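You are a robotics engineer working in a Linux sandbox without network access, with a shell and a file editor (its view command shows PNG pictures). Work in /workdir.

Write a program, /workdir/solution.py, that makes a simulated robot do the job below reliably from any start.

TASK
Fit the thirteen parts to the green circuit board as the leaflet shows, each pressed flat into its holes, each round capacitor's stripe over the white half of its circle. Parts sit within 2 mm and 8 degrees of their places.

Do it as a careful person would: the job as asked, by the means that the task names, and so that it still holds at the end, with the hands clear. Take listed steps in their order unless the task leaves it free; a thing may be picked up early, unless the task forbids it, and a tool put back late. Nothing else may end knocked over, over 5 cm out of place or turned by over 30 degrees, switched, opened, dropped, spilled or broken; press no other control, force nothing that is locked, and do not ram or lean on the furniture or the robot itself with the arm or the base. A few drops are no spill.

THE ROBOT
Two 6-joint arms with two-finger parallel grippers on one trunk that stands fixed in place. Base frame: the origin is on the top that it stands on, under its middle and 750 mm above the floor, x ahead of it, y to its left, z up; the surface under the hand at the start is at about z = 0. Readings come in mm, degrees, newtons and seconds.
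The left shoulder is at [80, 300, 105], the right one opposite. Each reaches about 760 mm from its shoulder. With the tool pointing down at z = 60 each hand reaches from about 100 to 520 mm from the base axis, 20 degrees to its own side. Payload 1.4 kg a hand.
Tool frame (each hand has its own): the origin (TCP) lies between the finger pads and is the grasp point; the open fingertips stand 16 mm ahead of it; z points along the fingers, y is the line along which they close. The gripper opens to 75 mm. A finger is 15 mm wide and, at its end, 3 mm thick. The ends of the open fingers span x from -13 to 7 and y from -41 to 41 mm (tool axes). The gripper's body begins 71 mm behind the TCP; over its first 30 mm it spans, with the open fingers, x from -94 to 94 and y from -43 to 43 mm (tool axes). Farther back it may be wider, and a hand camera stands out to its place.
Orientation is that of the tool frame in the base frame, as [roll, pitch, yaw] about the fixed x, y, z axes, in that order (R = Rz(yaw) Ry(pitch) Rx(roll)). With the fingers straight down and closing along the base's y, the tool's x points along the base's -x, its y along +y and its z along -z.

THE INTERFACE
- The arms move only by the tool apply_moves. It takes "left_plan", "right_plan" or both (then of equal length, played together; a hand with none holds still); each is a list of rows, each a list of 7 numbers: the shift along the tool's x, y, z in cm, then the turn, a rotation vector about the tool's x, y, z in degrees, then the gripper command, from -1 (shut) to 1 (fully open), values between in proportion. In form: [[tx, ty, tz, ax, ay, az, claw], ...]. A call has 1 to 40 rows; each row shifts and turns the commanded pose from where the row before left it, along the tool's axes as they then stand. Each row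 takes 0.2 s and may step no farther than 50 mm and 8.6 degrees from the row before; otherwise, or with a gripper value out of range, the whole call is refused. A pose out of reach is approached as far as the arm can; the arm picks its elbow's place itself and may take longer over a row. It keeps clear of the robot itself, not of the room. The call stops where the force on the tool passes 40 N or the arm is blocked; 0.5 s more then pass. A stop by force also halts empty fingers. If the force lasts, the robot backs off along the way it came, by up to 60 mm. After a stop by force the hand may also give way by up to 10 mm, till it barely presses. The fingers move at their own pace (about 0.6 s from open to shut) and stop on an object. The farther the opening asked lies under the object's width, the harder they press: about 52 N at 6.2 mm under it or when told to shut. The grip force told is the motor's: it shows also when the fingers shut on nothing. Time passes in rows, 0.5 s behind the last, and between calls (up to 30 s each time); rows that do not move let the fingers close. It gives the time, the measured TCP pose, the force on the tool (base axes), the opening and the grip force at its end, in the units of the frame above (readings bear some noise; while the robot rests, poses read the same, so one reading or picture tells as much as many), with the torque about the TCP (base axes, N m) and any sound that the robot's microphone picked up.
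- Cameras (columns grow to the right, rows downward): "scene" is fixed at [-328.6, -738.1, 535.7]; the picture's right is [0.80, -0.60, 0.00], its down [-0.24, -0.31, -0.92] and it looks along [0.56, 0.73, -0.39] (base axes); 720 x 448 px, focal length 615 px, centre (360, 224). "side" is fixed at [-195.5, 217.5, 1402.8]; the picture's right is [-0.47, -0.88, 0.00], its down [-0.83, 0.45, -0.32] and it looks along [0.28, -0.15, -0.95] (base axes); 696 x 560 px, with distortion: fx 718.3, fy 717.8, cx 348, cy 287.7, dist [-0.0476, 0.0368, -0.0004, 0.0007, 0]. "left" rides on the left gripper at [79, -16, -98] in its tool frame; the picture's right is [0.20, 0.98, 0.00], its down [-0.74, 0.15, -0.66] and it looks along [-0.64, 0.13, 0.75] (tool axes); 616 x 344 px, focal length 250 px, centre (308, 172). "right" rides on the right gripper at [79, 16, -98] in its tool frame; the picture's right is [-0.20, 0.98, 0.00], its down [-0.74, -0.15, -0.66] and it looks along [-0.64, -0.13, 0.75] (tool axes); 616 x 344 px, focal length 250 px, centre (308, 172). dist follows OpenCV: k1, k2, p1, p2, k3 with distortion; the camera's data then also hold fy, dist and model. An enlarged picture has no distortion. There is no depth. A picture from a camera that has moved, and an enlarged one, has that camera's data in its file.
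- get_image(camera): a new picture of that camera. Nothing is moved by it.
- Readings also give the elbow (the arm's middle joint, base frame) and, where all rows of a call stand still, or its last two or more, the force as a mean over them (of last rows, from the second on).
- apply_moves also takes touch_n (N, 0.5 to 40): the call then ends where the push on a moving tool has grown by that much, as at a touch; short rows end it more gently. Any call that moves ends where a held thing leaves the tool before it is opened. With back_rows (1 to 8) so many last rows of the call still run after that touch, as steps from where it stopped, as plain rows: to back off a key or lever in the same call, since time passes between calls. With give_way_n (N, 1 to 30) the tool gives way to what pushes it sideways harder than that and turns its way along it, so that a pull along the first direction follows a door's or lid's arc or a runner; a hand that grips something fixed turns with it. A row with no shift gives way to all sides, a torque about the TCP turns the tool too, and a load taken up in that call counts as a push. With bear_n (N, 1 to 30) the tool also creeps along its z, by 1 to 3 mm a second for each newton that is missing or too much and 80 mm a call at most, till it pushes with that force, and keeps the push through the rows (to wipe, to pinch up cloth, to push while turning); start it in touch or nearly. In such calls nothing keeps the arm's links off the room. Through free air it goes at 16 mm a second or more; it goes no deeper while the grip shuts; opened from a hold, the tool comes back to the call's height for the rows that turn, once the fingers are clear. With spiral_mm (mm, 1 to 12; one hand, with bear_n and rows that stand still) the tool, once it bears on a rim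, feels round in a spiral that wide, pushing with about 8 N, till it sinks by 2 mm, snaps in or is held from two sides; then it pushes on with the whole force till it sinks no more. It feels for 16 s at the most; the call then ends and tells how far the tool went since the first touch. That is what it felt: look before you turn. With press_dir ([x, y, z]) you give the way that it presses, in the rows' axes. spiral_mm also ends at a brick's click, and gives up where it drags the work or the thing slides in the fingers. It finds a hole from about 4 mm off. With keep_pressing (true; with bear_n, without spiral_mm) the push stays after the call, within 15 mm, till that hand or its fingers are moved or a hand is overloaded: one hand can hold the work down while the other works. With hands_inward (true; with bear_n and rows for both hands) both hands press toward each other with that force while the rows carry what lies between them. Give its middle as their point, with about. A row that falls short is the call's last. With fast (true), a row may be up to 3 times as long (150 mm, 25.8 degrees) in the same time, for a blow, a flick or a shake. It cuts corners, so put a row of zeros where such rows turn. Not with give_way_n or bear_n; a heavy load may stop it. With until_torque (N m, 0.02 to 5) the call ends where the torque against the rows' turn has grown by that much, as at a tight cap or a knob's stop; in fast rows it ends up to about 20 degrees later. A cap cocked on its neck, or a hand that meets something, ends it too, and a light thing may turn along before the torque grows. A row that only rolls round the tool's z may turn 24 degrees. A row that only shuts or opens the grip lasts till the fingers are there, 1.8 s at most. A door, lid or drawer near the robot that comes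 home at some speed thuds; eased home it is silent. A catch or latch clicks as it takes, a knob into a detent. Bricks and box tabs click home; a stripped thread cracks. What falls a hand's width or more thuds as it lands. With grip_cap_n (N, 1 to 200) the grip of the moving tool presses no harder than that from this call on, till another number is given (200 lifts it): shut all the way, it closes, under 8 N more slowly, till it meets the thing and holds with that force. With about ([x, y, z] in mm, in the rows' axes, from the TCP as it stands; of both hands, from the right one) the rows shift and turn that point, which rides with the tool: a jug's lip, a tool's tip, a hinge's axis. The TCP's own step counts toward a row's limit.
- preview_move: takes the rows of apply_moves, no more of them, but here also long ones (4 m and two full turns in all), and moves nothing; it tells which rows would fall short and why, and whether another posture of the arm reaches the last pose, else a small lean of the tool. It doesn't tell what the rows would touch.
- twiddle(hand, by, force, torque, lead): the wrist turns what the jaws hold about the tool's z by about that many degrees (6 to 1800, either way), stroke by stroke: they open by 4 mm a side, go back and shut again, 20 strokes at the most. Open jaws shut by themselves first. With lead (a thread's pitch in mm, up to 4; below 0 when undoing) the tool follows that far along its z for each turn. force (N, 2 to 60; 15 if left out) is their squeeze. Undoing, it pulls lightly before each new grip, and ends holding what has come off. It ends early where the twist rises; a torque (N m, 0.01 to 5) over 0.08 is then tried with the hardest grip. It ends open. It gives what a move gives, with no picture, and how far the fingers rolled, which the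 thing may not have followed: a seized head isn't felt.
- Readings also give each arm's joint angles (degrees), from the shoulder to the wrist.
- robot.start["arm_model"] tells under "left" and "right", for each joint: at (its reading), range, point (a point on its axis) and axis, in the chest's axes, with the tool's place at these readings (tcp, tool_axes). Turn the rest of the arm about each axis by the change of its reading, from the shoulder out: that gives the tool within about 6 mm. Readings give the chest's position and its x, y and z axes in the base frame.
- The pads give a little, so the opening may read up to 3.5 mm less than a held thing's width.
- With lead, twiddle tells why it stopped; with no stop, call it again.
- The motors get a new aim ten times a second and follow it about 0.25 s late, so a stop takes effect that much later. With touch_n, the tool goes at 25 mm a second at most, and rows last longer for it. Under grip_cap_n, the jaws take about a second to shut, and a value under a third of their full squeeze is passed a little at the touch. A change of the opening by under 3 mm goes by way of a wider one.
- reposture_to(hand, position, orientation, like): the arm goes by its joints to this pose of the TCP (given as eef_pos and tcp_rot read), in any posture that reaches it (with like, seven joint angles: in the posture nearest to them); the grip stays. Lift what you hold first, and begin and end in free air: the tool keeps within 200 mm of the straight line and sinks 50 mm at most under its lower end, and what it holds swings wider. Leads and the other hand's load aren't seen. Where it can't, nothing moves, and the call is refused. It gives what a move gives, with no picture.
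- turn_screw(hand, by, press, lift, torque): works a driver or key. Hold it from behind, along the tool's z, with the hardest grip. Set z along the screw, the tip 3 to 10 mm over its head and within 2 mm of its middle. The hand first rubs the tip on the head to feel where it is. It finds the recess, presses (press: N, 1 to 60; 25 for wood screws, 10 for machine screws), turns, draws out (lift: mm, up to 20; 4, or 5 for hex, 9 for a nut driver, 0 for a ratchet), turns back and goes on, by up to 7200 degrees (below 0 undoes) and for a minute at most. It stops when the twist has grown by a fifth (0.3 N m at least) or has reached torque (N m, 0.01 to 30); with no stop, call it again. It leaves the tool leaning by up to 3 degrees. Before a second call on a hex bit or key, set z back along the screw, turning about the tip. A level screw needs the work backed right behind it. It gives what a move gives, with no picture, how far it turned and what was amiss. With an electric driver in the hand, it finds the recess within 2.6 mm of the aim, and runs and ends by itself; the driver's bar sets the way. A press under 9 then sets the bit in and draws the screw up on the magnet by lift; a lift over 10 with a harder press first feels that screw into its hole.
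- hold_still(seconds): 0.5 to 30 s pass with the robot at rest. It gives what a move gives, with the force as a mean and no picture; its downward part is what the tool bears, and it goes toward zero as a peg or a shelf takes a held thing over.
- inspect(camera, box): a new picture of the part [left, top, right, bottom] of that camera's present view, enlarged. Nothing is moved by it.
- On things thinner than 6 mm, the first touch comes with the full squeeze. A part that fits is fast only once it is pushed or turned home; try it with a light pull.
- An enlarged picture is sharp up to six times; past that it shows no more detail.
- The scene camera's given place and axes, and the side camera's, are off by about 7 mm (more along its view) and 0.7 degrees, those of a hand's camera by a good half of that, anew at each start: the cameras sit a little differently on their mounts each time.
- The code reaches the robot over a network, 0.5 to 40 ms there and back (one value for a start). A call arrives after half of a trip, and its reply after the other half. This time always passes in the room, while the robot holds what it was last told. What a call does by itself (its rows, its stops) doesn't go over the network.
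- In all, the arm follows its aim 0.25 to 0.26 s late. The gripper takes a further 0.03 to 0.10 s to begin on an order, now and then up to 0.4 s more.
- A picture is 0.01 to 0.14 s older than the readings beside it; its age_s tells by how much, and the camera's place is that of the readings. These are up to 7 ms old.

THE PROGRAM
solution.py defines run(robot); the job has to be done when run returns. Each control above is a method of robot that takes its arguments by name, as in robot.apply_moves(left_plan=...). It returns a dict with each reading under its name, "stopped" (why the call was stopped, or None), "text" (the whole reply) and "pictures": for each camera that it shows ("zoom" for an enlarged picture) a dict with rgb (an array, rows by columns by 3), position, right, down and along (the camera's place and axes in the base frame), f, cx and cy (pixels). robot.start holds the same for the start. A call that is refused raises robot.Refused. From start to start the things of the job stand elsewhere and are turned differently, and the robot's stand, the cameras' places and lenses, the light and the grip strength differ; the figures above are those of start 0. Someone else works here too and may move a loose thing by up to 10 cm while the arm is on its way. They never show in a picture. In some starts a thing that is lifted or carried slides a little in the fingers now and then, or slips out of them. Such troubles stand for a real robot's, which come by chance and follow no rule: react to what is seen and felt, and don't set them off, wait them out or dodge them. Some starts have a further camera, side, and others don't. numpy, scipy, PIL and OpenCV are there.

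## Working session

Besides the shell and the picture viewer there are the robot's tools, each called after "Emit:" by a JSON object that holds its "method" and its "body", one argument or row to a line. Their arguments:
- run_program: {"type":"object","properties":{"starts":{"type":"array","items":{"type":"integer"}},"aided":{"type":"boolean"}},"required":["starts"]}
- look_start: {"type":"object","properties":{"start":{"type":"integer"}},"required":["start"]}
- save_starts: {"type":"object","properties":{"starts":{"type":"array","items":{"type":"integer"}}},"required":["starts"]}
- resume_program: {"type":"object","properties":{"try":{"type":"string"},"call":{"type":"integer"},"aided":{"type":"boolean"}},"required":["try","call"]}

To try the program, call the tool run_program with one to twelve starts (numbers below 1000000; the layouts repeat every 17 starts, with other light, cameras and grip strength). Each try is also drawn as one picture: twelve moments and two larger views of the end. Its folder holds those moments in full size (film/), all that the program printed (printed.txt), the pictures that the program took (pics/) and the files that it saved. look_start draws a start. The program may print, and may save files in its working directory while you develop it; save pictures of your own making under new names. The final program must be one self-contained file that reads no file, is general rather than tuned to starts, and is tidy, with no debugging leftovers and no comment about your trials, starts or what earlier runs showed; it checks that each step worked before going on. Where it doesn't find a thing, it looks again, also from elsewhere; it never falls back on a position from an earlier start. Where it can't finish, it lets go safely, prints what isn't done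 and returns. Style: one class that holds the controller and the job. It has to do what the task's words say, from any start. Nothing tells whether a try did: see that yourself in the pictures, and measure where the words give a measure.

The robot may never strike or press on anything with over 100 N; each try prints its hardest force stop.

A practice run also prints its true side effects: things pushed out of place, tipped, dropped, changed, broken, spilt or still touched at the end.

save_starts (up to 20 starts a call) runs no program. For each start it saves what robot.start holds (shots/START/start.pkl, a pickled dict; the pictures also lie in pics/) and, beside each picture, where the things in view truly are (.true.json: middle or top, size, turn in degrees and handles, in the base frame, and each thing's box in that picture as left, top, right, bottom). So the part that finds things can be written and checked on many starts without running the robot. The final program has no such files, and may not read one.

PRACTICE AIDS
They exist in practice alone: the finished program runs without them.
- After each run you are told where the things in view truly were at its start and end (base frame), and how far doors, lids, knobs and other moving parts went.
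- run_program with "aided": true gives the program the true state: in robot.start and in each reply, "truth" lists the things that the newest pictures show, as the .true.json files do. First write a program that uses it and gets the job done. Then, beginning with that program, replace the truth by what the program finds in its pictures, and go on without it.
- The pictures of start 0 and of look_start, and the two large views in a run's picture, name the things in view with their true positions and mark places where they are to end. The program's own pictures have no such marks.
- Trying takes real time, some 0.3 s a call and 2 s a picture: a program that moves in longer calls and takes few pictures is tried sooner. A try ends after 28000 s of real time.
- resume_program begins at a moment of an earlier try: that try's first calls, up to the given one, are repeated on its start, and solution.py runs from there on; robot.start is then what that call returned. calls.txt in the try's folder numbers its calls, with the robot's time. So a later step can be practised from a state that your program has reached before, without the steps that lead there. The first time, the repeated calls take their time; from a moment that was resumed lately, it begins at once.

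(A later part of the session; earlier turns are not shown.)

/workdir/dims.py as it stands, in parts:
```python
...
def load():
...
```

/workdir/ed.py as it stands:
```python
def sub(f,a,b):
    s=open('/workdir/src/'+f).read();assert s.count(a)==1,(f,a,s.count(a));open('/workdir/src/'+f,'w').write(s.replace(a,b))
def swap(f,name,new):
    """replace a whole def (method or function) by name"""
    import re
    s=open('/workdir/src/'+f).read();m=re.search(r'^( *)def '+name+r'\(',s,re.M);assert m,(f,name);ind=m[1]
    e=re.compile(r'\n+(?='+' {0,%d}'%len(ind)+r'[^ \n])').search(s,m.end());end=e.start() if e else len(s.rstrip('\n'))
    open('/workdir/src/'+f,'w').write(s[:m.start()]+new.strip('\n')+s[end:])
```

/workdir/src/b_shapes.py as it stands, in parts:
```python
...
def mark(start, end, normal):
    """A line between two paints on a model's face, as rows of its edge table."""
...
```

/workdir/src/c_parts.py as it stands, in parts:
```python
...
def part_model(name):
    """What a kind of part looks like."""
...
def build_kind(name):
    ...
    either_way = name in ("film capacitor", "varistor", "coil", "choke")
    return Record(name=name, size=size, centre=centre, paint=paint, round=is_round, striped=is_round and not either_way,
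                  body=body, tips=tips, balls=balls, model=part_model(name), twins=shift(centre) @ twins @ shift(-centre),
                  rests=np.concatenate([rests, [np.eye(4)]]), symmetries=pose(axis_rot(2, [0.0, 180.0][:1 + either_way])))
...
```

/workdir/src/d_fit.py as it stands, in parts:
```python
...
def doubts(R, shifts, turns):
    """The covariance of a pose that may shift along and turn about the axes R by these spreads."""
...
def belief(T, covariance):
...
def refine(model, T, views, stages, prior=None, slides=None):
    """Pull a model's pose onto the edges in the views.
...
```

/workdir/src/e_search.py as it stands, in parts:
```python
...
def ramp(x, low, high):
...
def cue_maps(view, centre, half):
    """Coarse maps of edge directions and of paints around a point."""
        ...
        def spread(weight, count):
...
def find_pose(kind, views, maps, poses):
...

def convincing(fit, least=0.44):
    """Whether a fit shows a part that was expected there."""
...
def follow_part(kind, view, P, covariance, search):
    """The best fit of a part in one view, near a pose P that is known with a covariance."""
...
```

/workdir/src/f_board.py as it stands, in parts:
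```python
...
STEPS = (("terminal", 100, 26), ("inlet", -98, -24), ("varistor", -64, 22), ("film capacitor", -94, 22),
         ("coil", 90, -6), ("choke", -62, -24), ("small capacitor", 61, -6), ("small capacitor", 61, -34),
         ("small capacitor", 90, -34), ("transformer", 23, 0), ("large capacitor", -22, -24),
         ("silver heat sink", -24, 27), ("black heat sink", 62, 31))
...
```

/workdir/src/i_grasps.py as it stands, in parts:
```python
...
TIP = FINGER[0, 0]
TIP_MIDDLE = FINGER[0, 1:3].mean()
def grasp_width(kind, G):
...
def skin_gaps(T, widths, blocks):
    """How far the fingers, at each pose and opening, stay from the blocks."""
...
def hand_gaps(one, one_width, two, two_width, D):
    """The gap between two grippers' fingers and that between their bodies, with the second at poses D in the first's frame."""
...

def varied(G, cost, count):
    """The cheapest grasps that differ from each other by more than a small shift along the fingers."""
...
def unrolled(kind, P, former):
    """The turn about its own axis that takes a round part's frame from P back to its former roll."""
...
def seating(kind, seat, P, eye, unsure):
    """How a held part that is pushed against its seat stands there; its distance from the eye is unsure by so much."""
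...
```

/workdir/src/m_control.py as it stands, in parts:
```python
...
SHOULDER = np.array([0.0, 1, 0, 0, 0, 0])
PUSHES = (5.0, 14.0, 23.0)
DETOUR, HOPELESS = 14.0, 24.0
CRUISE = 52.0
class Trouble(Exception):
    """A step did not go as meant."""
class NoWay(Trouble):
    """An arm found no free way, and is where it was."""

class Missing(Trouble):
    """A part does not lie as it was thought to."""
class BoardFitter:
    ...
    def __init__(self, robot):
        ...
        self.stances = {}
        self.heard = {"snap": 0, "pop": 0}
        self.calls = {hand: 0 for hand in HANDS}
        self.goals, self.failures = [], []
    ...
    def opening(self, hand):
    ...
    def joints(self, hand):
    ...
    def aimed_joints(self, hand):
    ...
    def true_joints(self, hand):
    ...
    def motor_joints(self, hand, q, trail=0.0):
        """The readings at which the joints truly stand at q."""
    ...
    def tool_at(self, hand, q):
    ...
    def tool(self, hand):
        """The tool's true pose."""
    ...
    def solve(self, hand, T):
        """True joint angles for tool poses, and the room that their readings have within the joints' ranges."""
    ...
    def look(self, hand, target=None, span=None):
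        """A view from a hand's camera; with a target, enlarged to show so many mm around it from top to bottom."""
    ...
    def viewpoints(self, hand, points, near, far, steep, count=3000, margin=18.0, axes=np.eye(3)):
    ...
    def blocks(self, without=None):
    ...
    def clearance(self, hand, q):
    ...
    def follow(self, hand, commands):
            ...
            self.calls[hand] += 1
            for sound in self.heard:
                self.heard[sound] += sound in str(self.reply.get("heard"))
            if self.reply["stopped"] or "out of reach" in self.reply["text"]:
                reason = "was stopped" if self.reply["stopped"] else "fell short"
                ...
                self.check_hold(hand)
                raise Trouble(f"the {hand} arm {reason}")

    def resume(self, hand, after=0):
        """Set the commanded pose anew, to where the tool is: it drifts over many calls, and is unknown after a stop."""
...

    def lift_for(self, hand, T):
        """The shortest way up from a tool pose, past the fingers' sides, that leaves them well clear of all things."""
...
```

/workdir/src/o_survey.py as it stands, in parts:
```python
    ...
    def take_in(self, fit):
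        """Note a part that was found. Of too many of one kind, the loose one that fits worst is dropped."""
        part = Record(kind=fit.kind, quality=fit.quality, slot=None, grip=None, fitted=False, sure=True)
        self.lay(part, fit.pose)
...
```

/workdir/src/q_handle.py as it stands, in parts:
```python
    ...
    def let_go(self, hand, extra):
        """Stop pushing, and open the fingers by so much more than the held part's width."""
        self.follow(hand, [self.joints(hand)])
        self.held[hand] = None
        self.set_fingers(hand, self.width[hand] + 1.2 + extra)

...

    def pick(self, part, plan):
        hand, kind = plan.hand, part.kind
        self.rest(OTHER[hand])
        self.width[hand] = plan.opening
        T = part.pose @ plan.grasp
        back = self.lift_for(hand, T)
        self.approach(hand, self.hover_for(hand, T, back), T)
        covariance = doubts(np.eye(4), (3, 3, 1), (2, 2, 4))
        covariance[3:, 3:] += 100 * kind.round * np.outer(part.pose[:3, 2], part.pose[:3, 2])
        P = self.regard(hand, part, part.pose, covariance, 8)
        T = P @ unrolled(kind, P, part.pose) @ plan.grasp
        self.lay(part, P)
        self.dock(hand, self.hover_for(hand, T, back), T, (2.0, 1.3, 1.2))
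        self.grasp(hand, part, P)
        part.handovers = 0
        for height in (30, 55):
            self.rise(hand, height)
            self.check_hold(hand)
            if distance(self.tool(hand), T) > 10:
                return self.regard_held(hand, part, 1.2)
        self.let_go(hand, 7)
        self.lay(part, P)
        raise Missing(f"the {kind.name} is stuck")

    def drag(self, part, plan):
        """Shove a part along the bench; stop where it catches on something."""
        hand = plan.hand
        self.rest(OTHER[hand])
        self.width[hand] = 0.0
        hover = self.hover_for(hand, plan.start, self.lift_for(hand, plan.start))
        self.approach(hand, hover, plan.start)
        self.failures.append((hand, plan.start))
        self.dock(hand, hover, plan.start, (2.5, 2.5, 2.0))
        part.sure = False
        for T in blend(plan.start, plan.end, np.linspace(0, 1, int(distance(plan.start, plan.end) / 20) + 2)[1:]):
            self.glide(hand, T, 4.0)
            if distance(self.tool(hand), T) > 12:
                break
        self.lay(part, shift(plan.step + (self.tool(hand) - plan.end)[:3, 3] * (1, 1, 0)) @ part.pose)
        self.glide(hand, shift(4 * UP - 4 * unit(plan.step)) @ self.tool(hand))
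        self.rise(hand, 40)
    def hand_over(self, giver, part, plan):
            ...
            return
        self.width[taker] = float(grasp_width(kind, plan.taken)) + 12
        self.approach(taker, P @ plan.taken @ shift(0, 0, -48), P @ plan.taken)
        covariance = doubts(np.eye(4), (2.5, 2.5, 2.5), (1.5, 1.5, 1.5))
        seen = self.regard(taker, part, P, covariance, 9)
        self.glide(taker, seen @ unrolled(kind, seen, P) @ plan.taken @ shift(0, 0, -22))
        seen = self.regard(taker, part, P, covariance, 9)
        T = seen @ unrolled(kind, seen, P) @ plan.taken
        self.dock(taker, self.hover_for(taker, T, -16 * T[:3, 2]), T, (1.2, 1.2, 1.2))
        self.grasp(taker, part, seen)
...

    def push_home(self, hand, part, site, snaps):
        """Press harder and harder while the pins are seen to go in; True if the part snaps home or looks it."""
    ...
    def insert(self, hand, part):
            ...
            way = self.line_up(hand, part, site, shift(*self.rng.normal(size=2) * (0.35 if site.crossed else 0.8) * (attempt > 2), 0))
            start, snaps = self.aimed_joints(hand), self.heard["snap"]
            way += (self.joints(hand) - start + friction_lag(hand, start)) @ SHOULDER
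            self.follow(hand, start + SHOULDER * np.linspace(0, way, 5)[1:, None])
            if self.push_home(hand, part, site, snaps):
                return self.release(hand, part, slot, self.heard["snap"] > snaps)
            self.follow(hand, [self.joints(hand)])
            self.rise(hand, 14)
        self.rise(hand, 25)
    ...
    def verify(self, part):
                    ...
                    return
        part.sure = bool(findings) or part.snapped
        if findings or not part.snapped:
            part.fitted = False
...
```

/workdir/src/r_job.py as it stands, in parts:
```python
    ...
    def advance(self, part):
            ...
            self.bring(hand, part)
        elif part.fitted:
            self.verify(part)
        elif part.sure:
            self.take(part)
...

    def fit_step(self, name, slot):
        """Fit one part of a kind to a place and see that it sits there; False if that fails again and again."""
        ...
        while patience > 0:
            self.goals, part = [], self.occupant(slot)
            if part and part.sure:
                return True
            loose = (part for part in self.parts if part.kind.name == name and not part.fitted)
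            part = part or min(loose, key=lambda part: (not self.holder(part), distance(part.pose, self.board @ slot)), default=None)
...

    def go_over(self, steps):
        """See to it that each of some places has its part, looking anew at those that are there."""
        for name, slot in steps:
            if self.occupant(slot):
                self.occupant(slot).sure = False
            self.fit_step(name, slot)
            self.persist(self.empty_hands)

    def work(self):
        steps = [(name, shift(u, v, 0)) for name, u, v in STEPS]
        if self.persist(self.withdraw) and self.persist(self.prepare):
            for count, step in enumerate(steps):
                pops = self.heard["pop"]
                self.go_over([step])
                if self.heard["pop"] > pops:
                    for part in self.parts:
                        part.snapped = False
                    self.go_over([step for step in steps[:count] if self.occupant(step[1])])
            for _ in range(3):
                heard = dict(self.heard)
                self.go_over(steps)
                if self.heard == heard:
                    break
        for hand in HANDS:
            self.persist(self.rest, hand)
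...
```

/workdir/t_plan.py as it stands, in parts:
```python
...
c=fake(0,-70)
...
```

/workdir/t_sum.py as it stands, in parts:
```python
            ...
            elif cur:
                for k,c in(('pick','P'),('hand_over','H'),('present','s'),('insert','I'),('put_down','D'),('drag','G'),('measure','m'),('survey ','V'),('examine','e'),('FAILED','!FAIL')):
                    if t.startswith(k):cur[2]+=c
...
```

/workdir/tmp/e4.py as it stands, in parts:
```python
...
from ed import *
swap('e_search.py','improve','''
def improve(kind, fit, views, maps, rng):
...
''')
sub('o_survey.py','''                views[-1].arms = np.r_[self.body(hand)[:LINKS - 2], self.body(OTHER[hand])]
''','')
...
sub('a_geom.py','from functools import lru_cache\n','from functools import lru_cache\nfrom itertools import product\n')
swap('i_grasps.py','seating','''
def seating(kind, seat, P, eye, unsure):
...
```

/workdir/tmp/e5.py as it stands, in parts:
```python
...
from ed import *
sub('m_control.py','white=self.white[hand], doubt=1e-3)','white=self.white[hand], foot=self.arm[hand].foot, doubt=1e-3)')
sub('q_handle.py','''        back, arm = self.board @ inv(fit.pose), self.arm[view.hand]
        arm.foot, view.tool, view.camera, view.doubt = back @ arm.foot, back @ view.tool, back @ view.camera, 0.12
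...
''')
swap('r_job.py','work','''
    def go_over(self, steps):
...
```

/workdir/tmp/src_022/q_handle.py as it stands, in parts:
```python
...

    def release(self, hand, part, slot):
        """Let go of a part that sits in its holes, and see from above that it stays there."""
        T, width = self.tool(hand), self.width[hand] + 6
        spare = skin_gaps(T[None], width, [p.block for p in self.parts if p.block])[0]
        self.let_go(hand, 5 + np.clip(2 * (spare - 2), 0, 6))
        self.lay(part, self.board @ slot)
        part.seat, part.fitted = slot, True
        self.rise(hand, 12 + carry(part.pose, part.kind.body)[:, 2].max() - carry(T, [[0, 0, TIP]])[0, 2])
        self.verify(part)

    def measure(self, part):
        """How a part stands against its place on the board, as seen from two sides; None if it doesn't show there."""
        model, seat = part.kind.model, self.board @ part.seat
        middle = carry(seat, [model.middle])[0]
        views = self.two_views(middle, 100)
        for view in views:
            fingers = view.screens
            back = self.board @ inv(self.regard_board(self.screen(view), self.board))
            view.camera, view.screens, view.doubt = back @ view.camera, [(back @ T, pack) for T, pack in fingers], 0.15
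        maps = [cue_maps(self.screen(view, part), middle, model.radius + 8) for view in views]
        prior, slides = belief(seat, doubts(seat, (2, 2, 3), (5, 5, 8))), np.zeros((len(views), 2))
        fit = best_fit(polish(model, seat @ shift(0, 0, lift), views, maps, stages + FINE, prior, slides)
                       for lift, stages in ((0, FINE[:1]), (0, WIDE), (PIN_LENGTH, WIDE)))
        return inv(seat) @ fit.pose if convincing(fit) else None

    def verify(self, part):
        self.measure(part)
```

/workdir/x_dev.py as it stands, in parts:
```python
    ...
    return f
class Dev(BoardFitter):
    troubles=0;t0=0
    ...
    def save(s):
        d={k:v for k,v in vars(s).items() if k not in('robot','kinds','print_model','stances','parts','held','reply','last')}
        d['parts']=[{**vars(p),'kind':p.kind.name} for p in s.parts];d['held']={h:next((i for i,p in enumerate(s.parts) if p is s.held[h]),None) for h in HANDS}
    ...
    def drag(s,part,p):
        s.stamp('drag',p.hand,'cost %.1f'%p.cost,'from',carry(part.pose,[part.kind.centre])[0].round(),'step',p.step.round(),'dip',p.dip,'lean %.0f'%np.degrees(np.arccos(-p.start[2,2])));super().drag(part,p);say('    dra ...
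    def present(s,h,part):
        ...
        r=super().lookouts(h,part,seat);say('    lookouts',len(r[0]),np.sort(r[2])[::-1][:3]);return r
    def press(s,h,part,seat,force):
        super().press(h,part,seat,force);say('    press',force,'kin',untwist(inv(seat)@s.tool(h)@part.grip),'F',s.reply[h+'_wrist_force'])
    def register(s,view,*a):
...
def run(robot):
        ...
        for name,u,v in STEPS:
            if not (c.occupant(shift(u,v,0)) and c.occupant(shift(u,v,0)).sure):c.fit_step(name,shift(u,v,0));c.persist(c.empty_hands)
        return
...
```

```bash
cd /workdir && export OMP_NUM_THREADS=1 && python3 - <<'E'
from ed import *
# --- stops, sounds
sub('m_control.py','''class Missing(Trouble):''','''class Stopped(Trouble):
    """A move ended before its goal."""


class Missing(Trouble):''')
sub('m_control.py','PUSHES = (5.0, 14.0, 23.0)\n','PUSHES, PULLS = (5.0, 14.0, 23.0), (32.0, 26.0, 20.0)\n')
sub('m_control.py','''            for sound in self.heard:
                self.heard[sound] += sound in str(self.reply.get("heard"))
''','''            self.listen(hand)
''')
sub('m_control.py','raise Trouble(f"the {hand} arm {reason}")','raise Stopped(f"the {hand} arm {reason}")')
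sub('m_control.py','''    def resume(self, hand, after=0):''','''    def listen(self, hand):
        """Keep track of which parts are fast: one snaps as it goes home, and pops as it comes out."""
        heard, part = str(self.reply.get("heard")), self.held[hand]
        if "snap" in heard and part:
            part.fast = True
        if "pop" in heard:
            near = [p for p in self.parts if p.fitted and skin_gaps(self.tool(hand)[None], self.opening(hand), [p.block])[0] < 11]
            for suspect in [part] if part and part.fast else near:
                suspect.fast = suspect.sure = False

    def resume(self, hand, after=0):''')
sub('m_control.py','''        self.heard = {"snap": 0, "pop": 0}
''','')
sub('m_control.py','''    def lift_for(self, hand, T):''','''    def strain(self, hand, q, lead):
        """Let the joints' commands run ahead of true joint angles, at which the tool is held up, by a lead."""
        goal = self.motor_joints(hand, q, -lead) + lead
        self.follow(hand, np.linspace(self.aimed_joints(hand), goal, 5)[[1, 2, 3, 4, 4]])

    def relax(self, hand):
        self.follow(hand, [self.joints(hand)])

    def lift_for(self, hand, T):''')
sub('o_survey.py','fitted=False, sure=True)','fitted=False, fast=False, sure=True)')
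sub('q_handle.py','''        self.follow(hand, [self.joints(hand)])
        self.held[hand] = None
''','''        self.relax(hand)
        self.held[hand] = None
''')
swap('q_handle.py','pick','''
    def pick(self, part, plan):
        hand, kind = plan.hand, part.kind
        self.rest(OTHER[hand])
        T = part.pose @ plan.grasp
        widths = np.minimum(plan.opening + np.array([0, 5, 10]), OPEN)
        self.width[hand] = roomiest(widths, skin_gaps(np.array([T] * 3), widths, self.blocks(part)))
        back = self.lift_for(hand, T)
        self.approach(hand, self.hover_for(hand, T, back), T)
        covariance = doubts(np.eye(4), (3, 3, 1), (2, 2, 4))
        covariance[3:, 3:] += 100 * kind.round * np.outer(part.pose[:3, 2], part.pose[:3, 2])
        P = self.regard(hand, part, part.pose, covariance, 8)
        T = P @ unrolled(kind, P, part.pose) @ plan.grasp
        self.lay(part, P)
        self.dock(hand, self.hover_for(hand, T, back), T, (2.0, 1.3, 1.2))
        self.grasp(hand, part, P)
        part.handovers = 0
        with suppress(Stopped):
            self.rise(hand, 30)
        if not self.work_loose(hand, T):
            self.let_go(hand, 7)
            self.lay(part, P)
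            self.goals = []
            raise Missing(f"the {kind.name} is stuck")
        self.regard_held(hand, part, 1.2)

    def work_loose(self, hand, T):
        """Whether a part that was grasped at T has come away. One that is stuck in the foam creeps out under a steady pull."""
        def is_free():
            self.check_hold(hand)
            return distance(self.tool(hand), T) > 12

        q = self.solve(hand, T)[0]
        for force in PULLS:
            if is_free():
                return True
            ways = [share * unit(UP - slant * T[:3, 2]) for share in (1, 0.8, 0.6, 0.4) for slant in (0, 1, 4)]
            leads = np.array([push_leads(hand, q, (0, 0, TIP / 2), force * way) for way in ways])
            safe = (distance(self.tool_at(hand, q + leads), T) < 85) & (self.clearance(hand, q + leads) > 3)
            with suppress(Stopped):
                self.strain(hand, q, leads[np.argmax(safe) if safe.any() else -1])
                for _ in range(50):
                    if not is_free():
                        self.reply = self.robot.hold_still(seconds=8)
                break
        return is_free()
''')
sub('i_grasps.py','''def varied(G, cost, count):''','''def roomiest(widths, room):
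    """The widest of some openings that leaves the fingers enough room, or else the most."""
    return float(widths[np.argmax(np.minimum(room, 5.5) + 0.01 * widths)])


def varied(G, cost, count):''')
sub('q_handle.py','''        self.width[taker] = float(grasp_width(kind, plan.taken)) + 12
''','''        widths = np.minimum(grasp_width(kind, plan.taken) + np.array([12, 18, 24]), OPEN)
        way_in = part.grip @ plan.taken @ pose(None, [(0, 0, -back) for back in (0, 10, 20)])
        room = [hand_gaps(giver, self.width[giver], taker, width, way_in) for width in widths]
        self.width[taker] = roomiest(widths, np.min(np.divide(room, [[1], [3]]), axis=(1, 2)))
''')
sub('q_handle.py','''@ plan.taken @ shift(0, 0, -22))''','''@ plan.taken @ shift(0, 0, -24))''')
sub('q_handle.py','self.hover_for(taker, T, -16 * T[:3, 2])','self.hover_for(taker, T, -28 * T[:3, 2])')
swap('q_handle.py','press','''
    def press(self, hand, T, point, force):
        """Push down with a point of the tool frame, by a force once the tool is at T, or as hard as the arm gets to."""
        q = self.solve(hand, T)[0]
        with suppress(Stopped):
            self.strain(hand, q, push_leads(hand, q, point, -force * UP))
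''')
swap('q_handle.py','push_home','''
    def push_home(self, hand, part, site):
        """Press harder and harder while the pins are seen to go in; True if the part snaps home or looks it."""
        for force in PUSHES:
            self.press(hand, site.seat @ inv(part.grip), part.grip[:3, 3], force)
            if part.fast:
                if force > PUSHES[0]:
                    return True
                continue
            P, eye = self.regard_site(hand, part, site, True)
            state = seating(part.kind, site.seat, P, eye, 0.3 if site.crossed else 3.0)
            if not (state.entered if force == PUSHES[0] else state.deep):
                return False
        return state.home
''')
sub('q_handle.py','''            start, snaps = self.aimed_joints(hand), self.heard["snap"]
''','''            start = self.aimed_joints(hand)
''')
sub('q_handle.py','''            if self.push_home(hand, part, site, snaps):
                return self.release(hand, part, slot, self.heard["snap"] > snaps)
            self.follow(hand, [self.joints(hand)])
''','''            if self.push_home(hand, part, site):
                return self.release(hand, part, slot)
            self.relax(hand)
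''')
swap('q_handle.py','release','''
    def release(self, hand, part, slot):
        """Let go of a part that sits in its holes, and get clear of it."""
        T, width = self.tool(hand), self.width[hand] + 6
        spare = skin_gaps(T[None], width, [p.block for p in self.parts if p.block])[0]
        self.lay(part, self.board @ slot)
        part.seat, part.fitted, part.sure = slot, True, False
        self.goals = []
        self.let_go(hand, 5 + np.clip(2 * (spare - 2), 0, 6))
        self.rise(hand, 12 + carry(part.pose, part.kind.body)[:, 2].max() - carry(T, [[0, 0, TIP]])[0, 2])

    def tamp(self, part, count=300):
        """Press with shut fingertips on a part that sits in its place but was not heard to snap home, or to stay so."""
        tip, top = np.array([TIP_MIDDLE, 0, TIP]), carry(part.pose, [2 * part.kind.centre])[0]
        leans, yaws = (axis_rot(2, self.rng.uniform(0, 360, count)) for _ in range(2))
        T = pose(rot(leans[:, :, 0] * self.rng.uniform(0, 25, (count, 1))) @ yaws @ TOOL_DOWN, top) @ shift(-tip)
        costs = np.array([self.pose_cost(hand, part, T, np.zeros(count)) for hand in HANDS])
        if np.isfinite(costs.min()):
            which, k = np.unravel_index(np.argmin(costs), costs.shape)
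            hand, poised = HANDS[which], shift(0, 0, 5) @ T[k]
            self.rest(OTHER[hand])
            self.width[hand] = 0.0
            hover = self.hover_for(hand, poised, 20 * UP)
            self.approach(hand, hover, T[k])
            with suppress(Trouble):
                self.register(self.look(hand, top - 15 * UP, 120))
            self.dock(hand, hover, poised, (1.2, 1.2, 2.0))
            self.glide(hand, T[k], 3.0)
            self.press(hand, T[k], tip, PUSHES[1])
            self.relax(hand)
            part.fast, part.sure = True, False
            self.rise(hand, 30)
        else:
            part.fast = True
''')
sub('q_handle.py','''        part.sure = bool(findings) or part.snapped
        if findings or not part.snapped:''','''        part.sure = bool(findings) or part.fast
        if findings or not part.fast:''')
sub('r_job.py','''        elif part.fitted:
            self.verify(part)
''','''        elif part.fitted and part.sure:
            self.tamp(part)
        elif part.fitted:
            self.verify(part)
''')
sub('r_job.py','            if part and part.sure:\n','            if part and part.sure and part.fast:\n')
swap('r_job.py','go_over','''
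    def go_over(self, steps):
        """See to it that each of some places has its part, fast and seen to sit well; False if there was nothing to do."""
        todo = [(name, slot) for name, slot in steps if not self.is_done(slot)]
        for name, slot in todo:
            self.fit_step(name, slot)
            self.persist(self.empty_hands)
        return bool(todo)
''')
sub('r_job.py','''            self.goals, part = [], self.occupant(slot)
            if part and part.sure and part.fast:
                return True
''','''            if self.is_done(slot):
                return True
            self.goals, part = [], self.occupant(slot)
''')
sub('r_job.py','''    def fit_step(self, name, slot):''','''    def is_done(self, slot):
        part = self.occupant(slot)
        return bool(part) and part.sure and part.fast

    def fit_step(self, name, slot):''')
swap('r_job.py','work','''
    def work(self):
        steps = [(name, shift(u, v, 0)) for name, u, v in STEPS]
        if self.persist(self.withdraw) and self.persist(self.prepare):
            for step in steps:
                self.go_over([earlier for earlier in steps if self.occupant(earlier[1])] + [step])
            for part in self.parts:
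                part.sure = False
            for _ in range(4):
                if not self.go_over(steps):
                    break
        for hand in HANDS:
            self.persist(self.rest, hand)
        undone = [name for name, slot in steps if not self.occupant(slot)]
        print("Not fitted: " + ", ".join(undone) if undone else "All parts are fitted.")
''')
E
grep -n "heard\|snapped" src/*.py x_dev.py
```

```text
src/m_control.py:246:        heard, part = str(self.reply.get("heard")), self.held[hand]
src/m_control.py:247:        if "snap" in heard and part:
src/m_control.py:249:        if "pop" in heard:
src/q_handle.py:403:        """Press with shut fingertips on a part that sits in its place but was not heard to snap home, or to stay so."""
x_dev.py:23:                if 'sound' in key or 'heard' in key:
```

```bash
cd /workdir && export OMP_NUM_THREADS=1 && sed -n 1,70p src/g_space.py && python3 t_ro3.py
```

```text
# ---------------------------------------------------------------- room for the arms

def block(frame, x, y, z, is_round=False):
    """An obstacle: a box, or a cylinder along z, over spans in a frame."""
    points = corners(x, y, z)
    return Record(pose=frame @ shift(points.mean(0)), half=np.ptp(points, axis=0) / 2, round=is_round)


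def gaps(balls, blocks, horizon=40.0):
    """The least distance of each set of balls (..., n, 4) from the blocks, up to a horizon."""
    flat = balls.reshape(-1, 4).astype(np.float32)
    least = np.full(len(flat), horizon, np.float32)
    for b in blocks:
        centre, reach = b.pose[:3, 3].astype(np.float32), (np.abs(b.pose[:3, :3]) @ b.half + horizon).astype(np.float32)
        k = np.flatnonzero(np.abs(flat[:, 2] - centre[2]) - flat[:, 3] < reach[2])
        for axis in (1, 0):
            k = k[np.abs(flat[k, axis] - centre[axis]) - flat[k, 3] < reach[axis]]
        local = np.abs((flat[k, :3] - centre) @ b.pose[:3, :3].astype(np.float32))
        if b.round:
            local[:, 0], local[:, 1] = np.hypot(local[:, 0], local[:, 1]), -1e3
        out = local - b.half
        outside = np.linalg.norm(np.maximum(out, 0), axis=1) + np.minimum(out.max(1), 0)
        least[k] = np.minimum(least[k], outside - flat[k, 3])
    return least.reshape(balls.shape[:-1]).min(-1)


def place_balls(T, balls):
    centres = carry(T, balls[:, :3])
    return np.concatenate([centres, np.broadcast_to(balls[:, 3:], centres.shape[:-1] + (1,))], -1)


def ball_gaps(one, two):
    """The least distance between two sets of balls."""
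    a, b = one.astype(np.float32), two.astype(np.float32)
    apart = a[..., :3] @ np.swapaxes(-2 * b[..., :3], -1, -2)
    apart += (a[..., :3] ** 2).sum(-1)[..., :, None]
    apart += (b[..., :3] ** 2).sum(-1)[..., None, :]
    np.sqrt(np.abs(apart, out=apart), out=apart)
    apart -= b[..., None, :, 3]
    return (apart.min(-1) - a[..., 3]).min(-1)


@lru_cache(maxsize=None)
def finger_skin(width):
    """Points all over the fingers, densest at their tips, as balls without size."""
    rows = []
    for z in (16, 13, 10, 6.5, 3, -1, -6, -12, -18, -24, -31, -38, -45, -52):
        low, high, inner, outer = (np.interp(-z, -FINGER[:, 0], FINGER[:, k]) for k in range(1, 5))
        for x in np.linspace(low, high, int((high - low) / (4 + 0.2 * (16 - z))) + 2):
            rows += [(x, side * (width / 2 + y), z, 0.0) for side in (-1, 1) for y in (inner, outer)]
    return np.array(rows)


def finger_balls(width):
    """A few balls that cover the fingers."""
    cover = ((0, 1, 11, 8), (-7, 2, 0, 14), (-6, 5, -18, 15), (-26, 5, -20, 14), (-8, 10, -44, 19), (-38, 10, -44, 21), (-74, 12, -58, 21))
    return np.array([(x, side * (width / 2 + y), z, r) for side in (-1, 1) for x, y, z, r in cover])


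@lru_cache(maxsize=None)
def hand_balls(hand):
    """Balls that cover the gripper's body, its camera and the wrist, in the tool frame."""
    camera = camera_mount(hand)[:3, 3] + (6, 0, -5)
    balls = [(x, y, -80, 20) for x in (-76, -44, -11) for y in (-26, 0, 26)]
    balls += [(-44, 0, z, r) for z, r in ((-105, 36), (-135, 36), (-166, 44))] + [(*camera, 22)]
    return np.array(balls + [(*(camera + t * ((-44, 0, -135) - camera)), 15) for t in (0.22, 0.42, 0.62)], float)


coilTraceback (most recent call last):
  File "/workdir/t_ro3.py", line 14, in <module>
    f=refine(M,T,vs[1:],((1.2,.6,.3),(1.0,.3,.15)),belief(T,doubts(T,(.01,.01,.01),(.01,.01,12))))
  File "/workdir/tmp/all.py", line 566, in refine
    for (k, view), layer in product(enumerate(views), (model, *model.layers)):
                                                               ^^^^^^^^^^^^
AttributeError: 'types.SimpleNamespace' object has no attribute 'layers'
```

```bash
cd /workdir && export OMP_NUM_THREADS=1 && python3 - <<'E'
from ed import *
sub('m_control.py','''            near = [p for p in self.parts if p.fitted and skin_gaps(self.tool(hand)[None], self.opening(hand), [p.block])[0] < 11]
''','''            fingers = place_balls(self.tool(hand), finger_balls(self.opening(hand)))
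            near = [other for other in self.parts if other.fitted and gaps(fingers, [other.block]) < 12]
''')
sub('q_handle.py','''            start = self.aimed_joints(hand)
''','''            start, part.fast = self.aimed_joints(hand), False
''')
sub('c_parts.py','''    return Record(name=name, size=size, centre=centre, paint=paint, round=is_round, striped=is_round and not either_way,
                  body=body, tips=tips, balls=balls, model=part_model(name), twins=''','''    model = part_model(name)
    legs = Record(edges=np.concatenate([mark(tip * (1, 1, 0.1), tip * (1, 1, 0.95), -UP) for tip in tips]), middle=np.zeros(3),
                  line_width=1.0, swell=1e-3, body=model.body, layers=())
    return Record(name=name, size=size, centre=centre, paint=paint, round=is_round, striped=is_round and not either_way,
                  body=body, tips=tips, balls=balls, model=model, legs=legs, twins=''')
sub('e_search.py','''def convincing(fit, least=0.44):''','''def pin_roll(kind, view, P):
    """How far a round part is rolled from the pose P, by the bright lines that its pins make in a view, and the weight of that."""
    body = follow_part(kind, Record(**{**vars(view), "doubt": 1e-3}), P, doubts(P, (2.5, 2.5, 2.5), (0.7, 0.7, 0.01)), 7)
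    if not convincing(body):
        return 0.0, 0.0
    prior = belief(body.pose, doubts(P, (0.01, 0.01, 0.01), (0.01, 0.01, 12)))
    fit = refine(kind.legs, body.pose, [Record(**{**vars(view), "doubt": 0.4})], ((1.2, 0.6, 0.3), (1.0, 0.3, 0.15)), prior)
    if not fit or fit.support < 0.55:
        return 0.0, 0.0
    return rotvec(inv(P) @ fit.pose)[2], 1 / (1 + P[:3, 2] @ fit.spread[3:, 3:] @ P[:3, 2])


def convincing(fit, least=0.44):''')
E
cat > t_ro4.py <<'E'
from dev import *
from t_ex import load_view
K={n:build_kind(n) for n in ('coil','small capacitor','large capacitor')}
ERR=dict(zip(range(51,63),(2,6,6,1,3,7,1,5,6,6,0,6)))
for name,k in K.items():
  print(name)
  for s in range(51,63):
    ds=[pickle.load(open(f,'rb')) for f in sorted(glob.glob(f'runs/027_start{s}/v/ro*.pkl'))];ds=[x for x in ds if x['kind']==name and x['views'][1]['doubt']>2]
    out=[]
    for d in ds[-1:] if name=='coil' else ds:
        v=load_view(d['views'][1]);P=d['fit'];e=unit(carry(inv(P),[v.camera[:3,3]])[0]);r,w=pin_roll(k,v,P)
        out.append('#%d eye %s roll %5.1f w %.2f'%(d['views'][1]['n'],e.round(1),r,w))
    print(s,ERR[s] if name=='coil' else '',' | '.join(out))
E
python3 t_ro4.py
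```

```text
coil
51 2 #753 eye [ 0.1  0.5 -0.9] roll   1.8 w 0.01
52 6 #723 eye [ 0.   0.7 -0.7] roll  -0.4 w 0.01
53 6 #799 eye [ 0.3  0.5 -0.8] roll   3.6 w 0.06
54 1 #787 eye [-0.5 -0.4 -0.7] roll   1.0 w 0.09
55 3 #743 eye [ 0.4  0.3 -0.9] roll   0.5 w 0.08
56 7 #854 eye [-0.1  0.5 -0.9] roll   1.2 w 0.01
57 1 #772 eye [ 0.8  0.1 -0.6] roll   0.7 w 0.14
58 5 #819 eye [-0.   0.8 -0.6] roll   0.6 w 0.01
59 6 #833 eye [-0.2 -0.8 -0.6] roll   0.5 w 0.02
60 6 #639 eye [ 0.5 -0.2 -0.9] roll   6.0 w 0.09
61 0 #811 eye [ 0.4  0.2 -0.9] roll   0.0 w 0.00
62 6 #707 eye [-0.6 -0.1 -0.8] roll  -6.5 w 0.11
small capacitor
51  #895 eye [-0.7 -0.2 -0.7] roll  -0.0 w 0.11 | #966 eye [-0.7 -0.  -0.7] roll   1.2 w 0.12 | #1039 eye [-0.6  0.  -0.8] roll   0.1 w 0.10
52  #848 eye [-0.5 -0.5 -0.7] roll  -2.4 w 0.07 | #933 eye [-0.4 -0.1 -0.9] roll  -0.5 w 0.07 | #1014 eye [ 0.2 -0.5 -0.8] roll   5.1 w 0.02
53  #927 eye [ 0.1 -0.5 -0.8] roll   0.5 w 0.01 | #1022 eye [-0.7 -0.1 -0.7] roll   0.6 w 0.09 | #1101 eye [ 0.1  0.5 -0.9] roll   0.0 w 0.00 | #1152 eye [-0.6  0.1 -0.8] roll  -1.0 w 0.09
54  #895 eye [ 0.6 -0.1 -0.8] roll   0.4 w 0.10 | #976 eye [ 0.6 -0.  -0.8] roll   0.3 w 0.10 | #1040 eye [ 0.5 -0.7 -0.6] roll   2.7 w 0.04
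55  #916 eye [ 0.8 -0.1 -0.6] roll  -4.0 w 0.06 | #994 eye [ 0.2 -0.7 -0.6] roll   5.6 w 0.01 | #1073 eye [ 0.   0.5 -0.8] roll  -0.0 w 0.01
56  #1066 eye [ 0.8 -0.1 -0.5] roll   1.9 w 0.12 | #1146 eye [-0.5 -0.7 -0.6] roll  -1.3 w 0.05 | #1309 eye [ 0.6  0.1 -0.8] roll  -0.3 w 0.09
57  #919 eye [-0.8  0.2 -0.6] roll   0.3 w 0.11 | #1271 eye [ 0.5 -0.2 -0.8] roll   0.0 w 0.00 | #2072 eye [-0.7 -0.2 -0.7] roll  -0.6 w 0.08
58  #934 eye [-0.6 -0.1 -0.8] roll  -0.7 w 0.09 | #1066 eye [ 0.2  0.7 -0.7] roll  -1.6 w 0.01 | #1144 eye [-0.7  0.1 -0.7] roll  -0.5 w 0.12
59  #961 eye [ 0.2  0.4 -0.9] roll  -3.9 w 0.02 | #1067 eye [ 0.2  0.6 -0.8] roll  -4.4 w 0.01 | #1156 eye [ 0.2  0.6 -0.7] roll  -2.8 w 0.02
60  #776 eye [-0.1  0.6 -0.8] roll   2.7 w 0.01 | #853 eye [-0.5 -0.1 -0.9] roll  -1.3 w 0.09 | #930 eye [-0.6  0.3 -0.7] roll   2.2 w 0.08
61  #930 eye [ 0.  -0.5 -0.8] roll  -0.1 w 0.01 | #1008 eye [-0.3 -0.8 -0.6] roll  -0.9 w 0.02 | #1086 eye [-0.5 -0.3 -0.8] roll  -3.2 w 0.06 | #1467 eye [ 0.1  0.8 -0.6] roll   0.1 w 0.01
62  #896 eye [ 0.2 -0.5 -0.9] roll   1.7 w 0.02 | #973 eye [ 0.8 -0.3 -0.6] roll  -0.1 w 0.07 | #1069 eye [-0.3  0.7 -0.6] roll   3.2 w 0.03
large capacitor
51  #1140 eye [ 0.6 -0.4 -0.7] roll  -0.8 w 0.26
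52  #1124 eye [ 0.8  0.1 -0.6] roll  -1.3 w 0.34
53  #1275 eye [ 0.8 -0.3 -0.6] roll   0.2 w 0.36
54  #1131 eye [ 0.7  0.1 -0.8] roll  -1.4 w 0.31
55  #1172 eye [-0.6 -0.2 -0.8] roll  -0.9 w 0.28
56  #1469 eye [ 0.6  0.  -0.8] roll   0.7 w 0.30
57  #1495 eye [-0.1 -0.6 -0.8] roll  -6.1 w 0.02
58  #1254 eye [ 0.6 -0.  -0.8] roll  -0.2 w 0.28
59  #1447 eye [ 0.6 -0.  -0.8] roll  -5.0 w 0.27
60  #1068 eye [ 0.8 -0.2 -0.6] roll  -0.2 w 0.33
61  #1198 eye [ 0.3  0.7 -0.6] roll  -2.0 w 0.09
62  #1190 eye [ 0.8 -0.3 -0.5] roll  -1.3 w 0.32
```

```bash
cd /workdir && export OMP_NUM_THREADS=1 && python3 - <<'E'
from ed import *
sub('e_search.py','1 / (1 + P[:3, 2] @ fit.spread[3:, 3:] @ P[:3, 2])','1 / (0.8 + (P[:3, 2] @ fit.spread[3:, 3:] @ P[:3, 2] / 9) ** 2)')
swap('q_handle.py','present','''
    def view_pins(self, hand, part, P, earlier):
        """A view of a held part's pins by the other hand's camera: from in line with them if that can be had, and from a new side."""
        other = OTHER[hand]
        self.width[other] = OPEN
        q, eyes = self.viewpoints(other, carry(P, part.kind.tips), 150, 260, (30, 62), 24000, axes=P[:3, :3] @ TOOL_DOWN)
        outlooks = unit(carry(inv(P), eyes))
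        cost = np.linalg.norm(eyes - P[:3, 3], axis=1) + np.abs(q - self.true_joints(other)).max(1)
        cost += 400 * part.kind.round * (ramp(np.abs(outlooks[:, 1]), 0.1, 0.9) + ramp(outlooks[:, 2], -0.68, -0.1))
        for view in earlier:
            cost += 120 * ramp(outlooks @ unit(carry(inv(P), [view.camera[:3, 3]])[0]), 0.96, 0.99)
        for k in np.argsort(cost)[:12:4]:
            with suppress(NoWay):
                self.travel(other, q[k])
                return self.view_of(other, part, P, 18)
        raise NoWay(f"the {other} camera can't get at the {part.kind.name}")

    def present(self, hand, part):
        """Show a held part's pins to the other hand's camera, to learn how it is turned."""
        kind, other = part.kind, OTHER[hand]
        self.rest(other)
        T, q = self.middle_stances(hand)
        P = T @ part.grip
        away = (P[:, :3, 2] * unit((BASE_X + 60, SIDE[other] * BASE_Y, 330) - P[:, :3, 3])).sum(1)
        k = np.argmin(4 * away + np.abs(q - self.true_joints(hand)).max(1) / 100 + np.abs(P[:, 2, 3] - 150) / 150 + self.ill_fame(hand, T))
        self.goals.append((hand, T[k]))
        self.travel(hand, q[k])
        views = [self.view_of(hand, part, self.tool(hand) @ part.grip)]
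        P = self.regard_held(hand, part, view=views[0])
        views.append(self.view_pins(hand, part, P, []))
        views[1].doubt = 2.5
        maps = [cue_maps(view, carry(P, [kind.model.middle])[0], kind.model.radius + 10) for view in views]
        fit = find_pose(kind, views, maps, [P])
        if fit and kind.round:
            fit = settle_roll(kind, fit, views, maps)
        if not convincing(fit):
            raise Trouble(f"the {kind.name} doesn't show to the {other} camera")
        found = fit.pose @ turn(0, 0, self.finer_roll(hand, part, fit.pose, views[1:]) if kind.round else 0)
        part.grip = part.grip @ shift(kind.centre) @ pose((inv(P) @ found)[:3, :3]) @ shift(-kind.centre)
        part.shown = True

    def finer_roll(self, hand, part, P, views):
        """How far a round part that is held up is rolled from the pose P, by its pins in some views and as many more as it takes."""
        rolls, weights = np.array([(0.0, 0.16 if part.kind.striped else 0.04), pin_roll(part.kind, views[0], P)]).T
        with suppress(NoWay):
            while weights.sum() < 0.9 and len(views) < 4:
                views = views + [self.view_pins(hand, part, P @ turn(0, 0, np.average(rolls, weights=weights)), views)]
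                rolls, weights = np.c_[(rolls, weights), pin_roll(part.kind, views[-1], P)]
        return np.average(rolls, weights=weights)
''')
s=open('x_dev.py').read()
s=s.replace("'dip',p.dip,","")
s=s.replace("""    def press(s,h,part,seat,force):
        super().press(h,part,seat,force);say('    press',force,'kin',untwist(inv(seat)@s.tool(h)@part.grip),'F',s.reply[h+'_wrist_force'])""","""    def press(s,h,T,point,force):
        super().press(h,T,point,force);say('    press',force,'kin',(s.tool(h)-T)[:3,3],rotvec(s.tool(h)@inv(T)),'F',s.reply[h+'_wrist_force'])
    def tamp(s,part): s.stamp('tamp',part.kind.name);return super().tamp(part)
    def work_loose(s,h,T):
        t=s.reply['time_s'];stuck=distance(s.tool(h),T)<=12
        if stuck:s.stamp('work_loose')
        r=super().work_loose(h,T)
        if stuck:say('    worked loose',r,'in %.0f s'%(s.reply['time_s']-t),'moved',(s.tool(h)-T)[:3,3],'F',s.reply[h+'_wrist_force'])
        return r
    def strain(s,h,q,lead):
        super().strain(h,q,lead)
        if s.reply[h+'_wrist_force'][2]<-10:say('     strain lead',lead,'F',s.reply[h+'_wrist_force'])
    def release(s,h,part,slot):
        if OPT.get('tamp'):part.fast=False
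        return super().release(h,part,slot)""")
s=s.replace("'kinds','print_model',","'kinds','print_model','rimmed_model',")
s=s.replace("class Dev(BoardFitter):","""_pin_roll=pin_roll
def pin_roll(kind,view,P):
    r=_pin_roll(kind,view,P);say('     pin roll #%d'%view.n,'eye',unit(carry(inv(P),[view.camera[:3,3]])[0]),'%.1f w %.2f'%r);pickle.dump(dict(view=slim(view),kind=kind.name,P=P),open('v/pr%04d.pkl'%view.n,'wb'));return r
class Dev(BoardFitter):""")
s=s.replace("if not (c.occupant(shift(u,v,0)) and c.occupant(shift(u,v,0)).sure):","if not c.is_done(shift(u,v,0)):")
open('x_dev.py','w').write(s)
s=open('t_sum.py').read()
s=s.replace("('FAILED','!FAIL')","('tamp','T'),('work_loose','W'),('FAILED','!FAIL')")
open('t_sum.py','w').write(s)
E
python3 -c "
import numpy as np
r,w=np.array([(0.,.1),(2.,.3)]).T
print(np.c_[(r,w),(1.,2.)])"
echo '{"troubles":14,"step_limit":1200,"limit":4200,"80":{"tamp":1}}' > opt.json; python3 build.py x_dev.py
```

```text
[[0.  2.  1. ]
 [0.1 0.3 2. ]]
2999 lines
```

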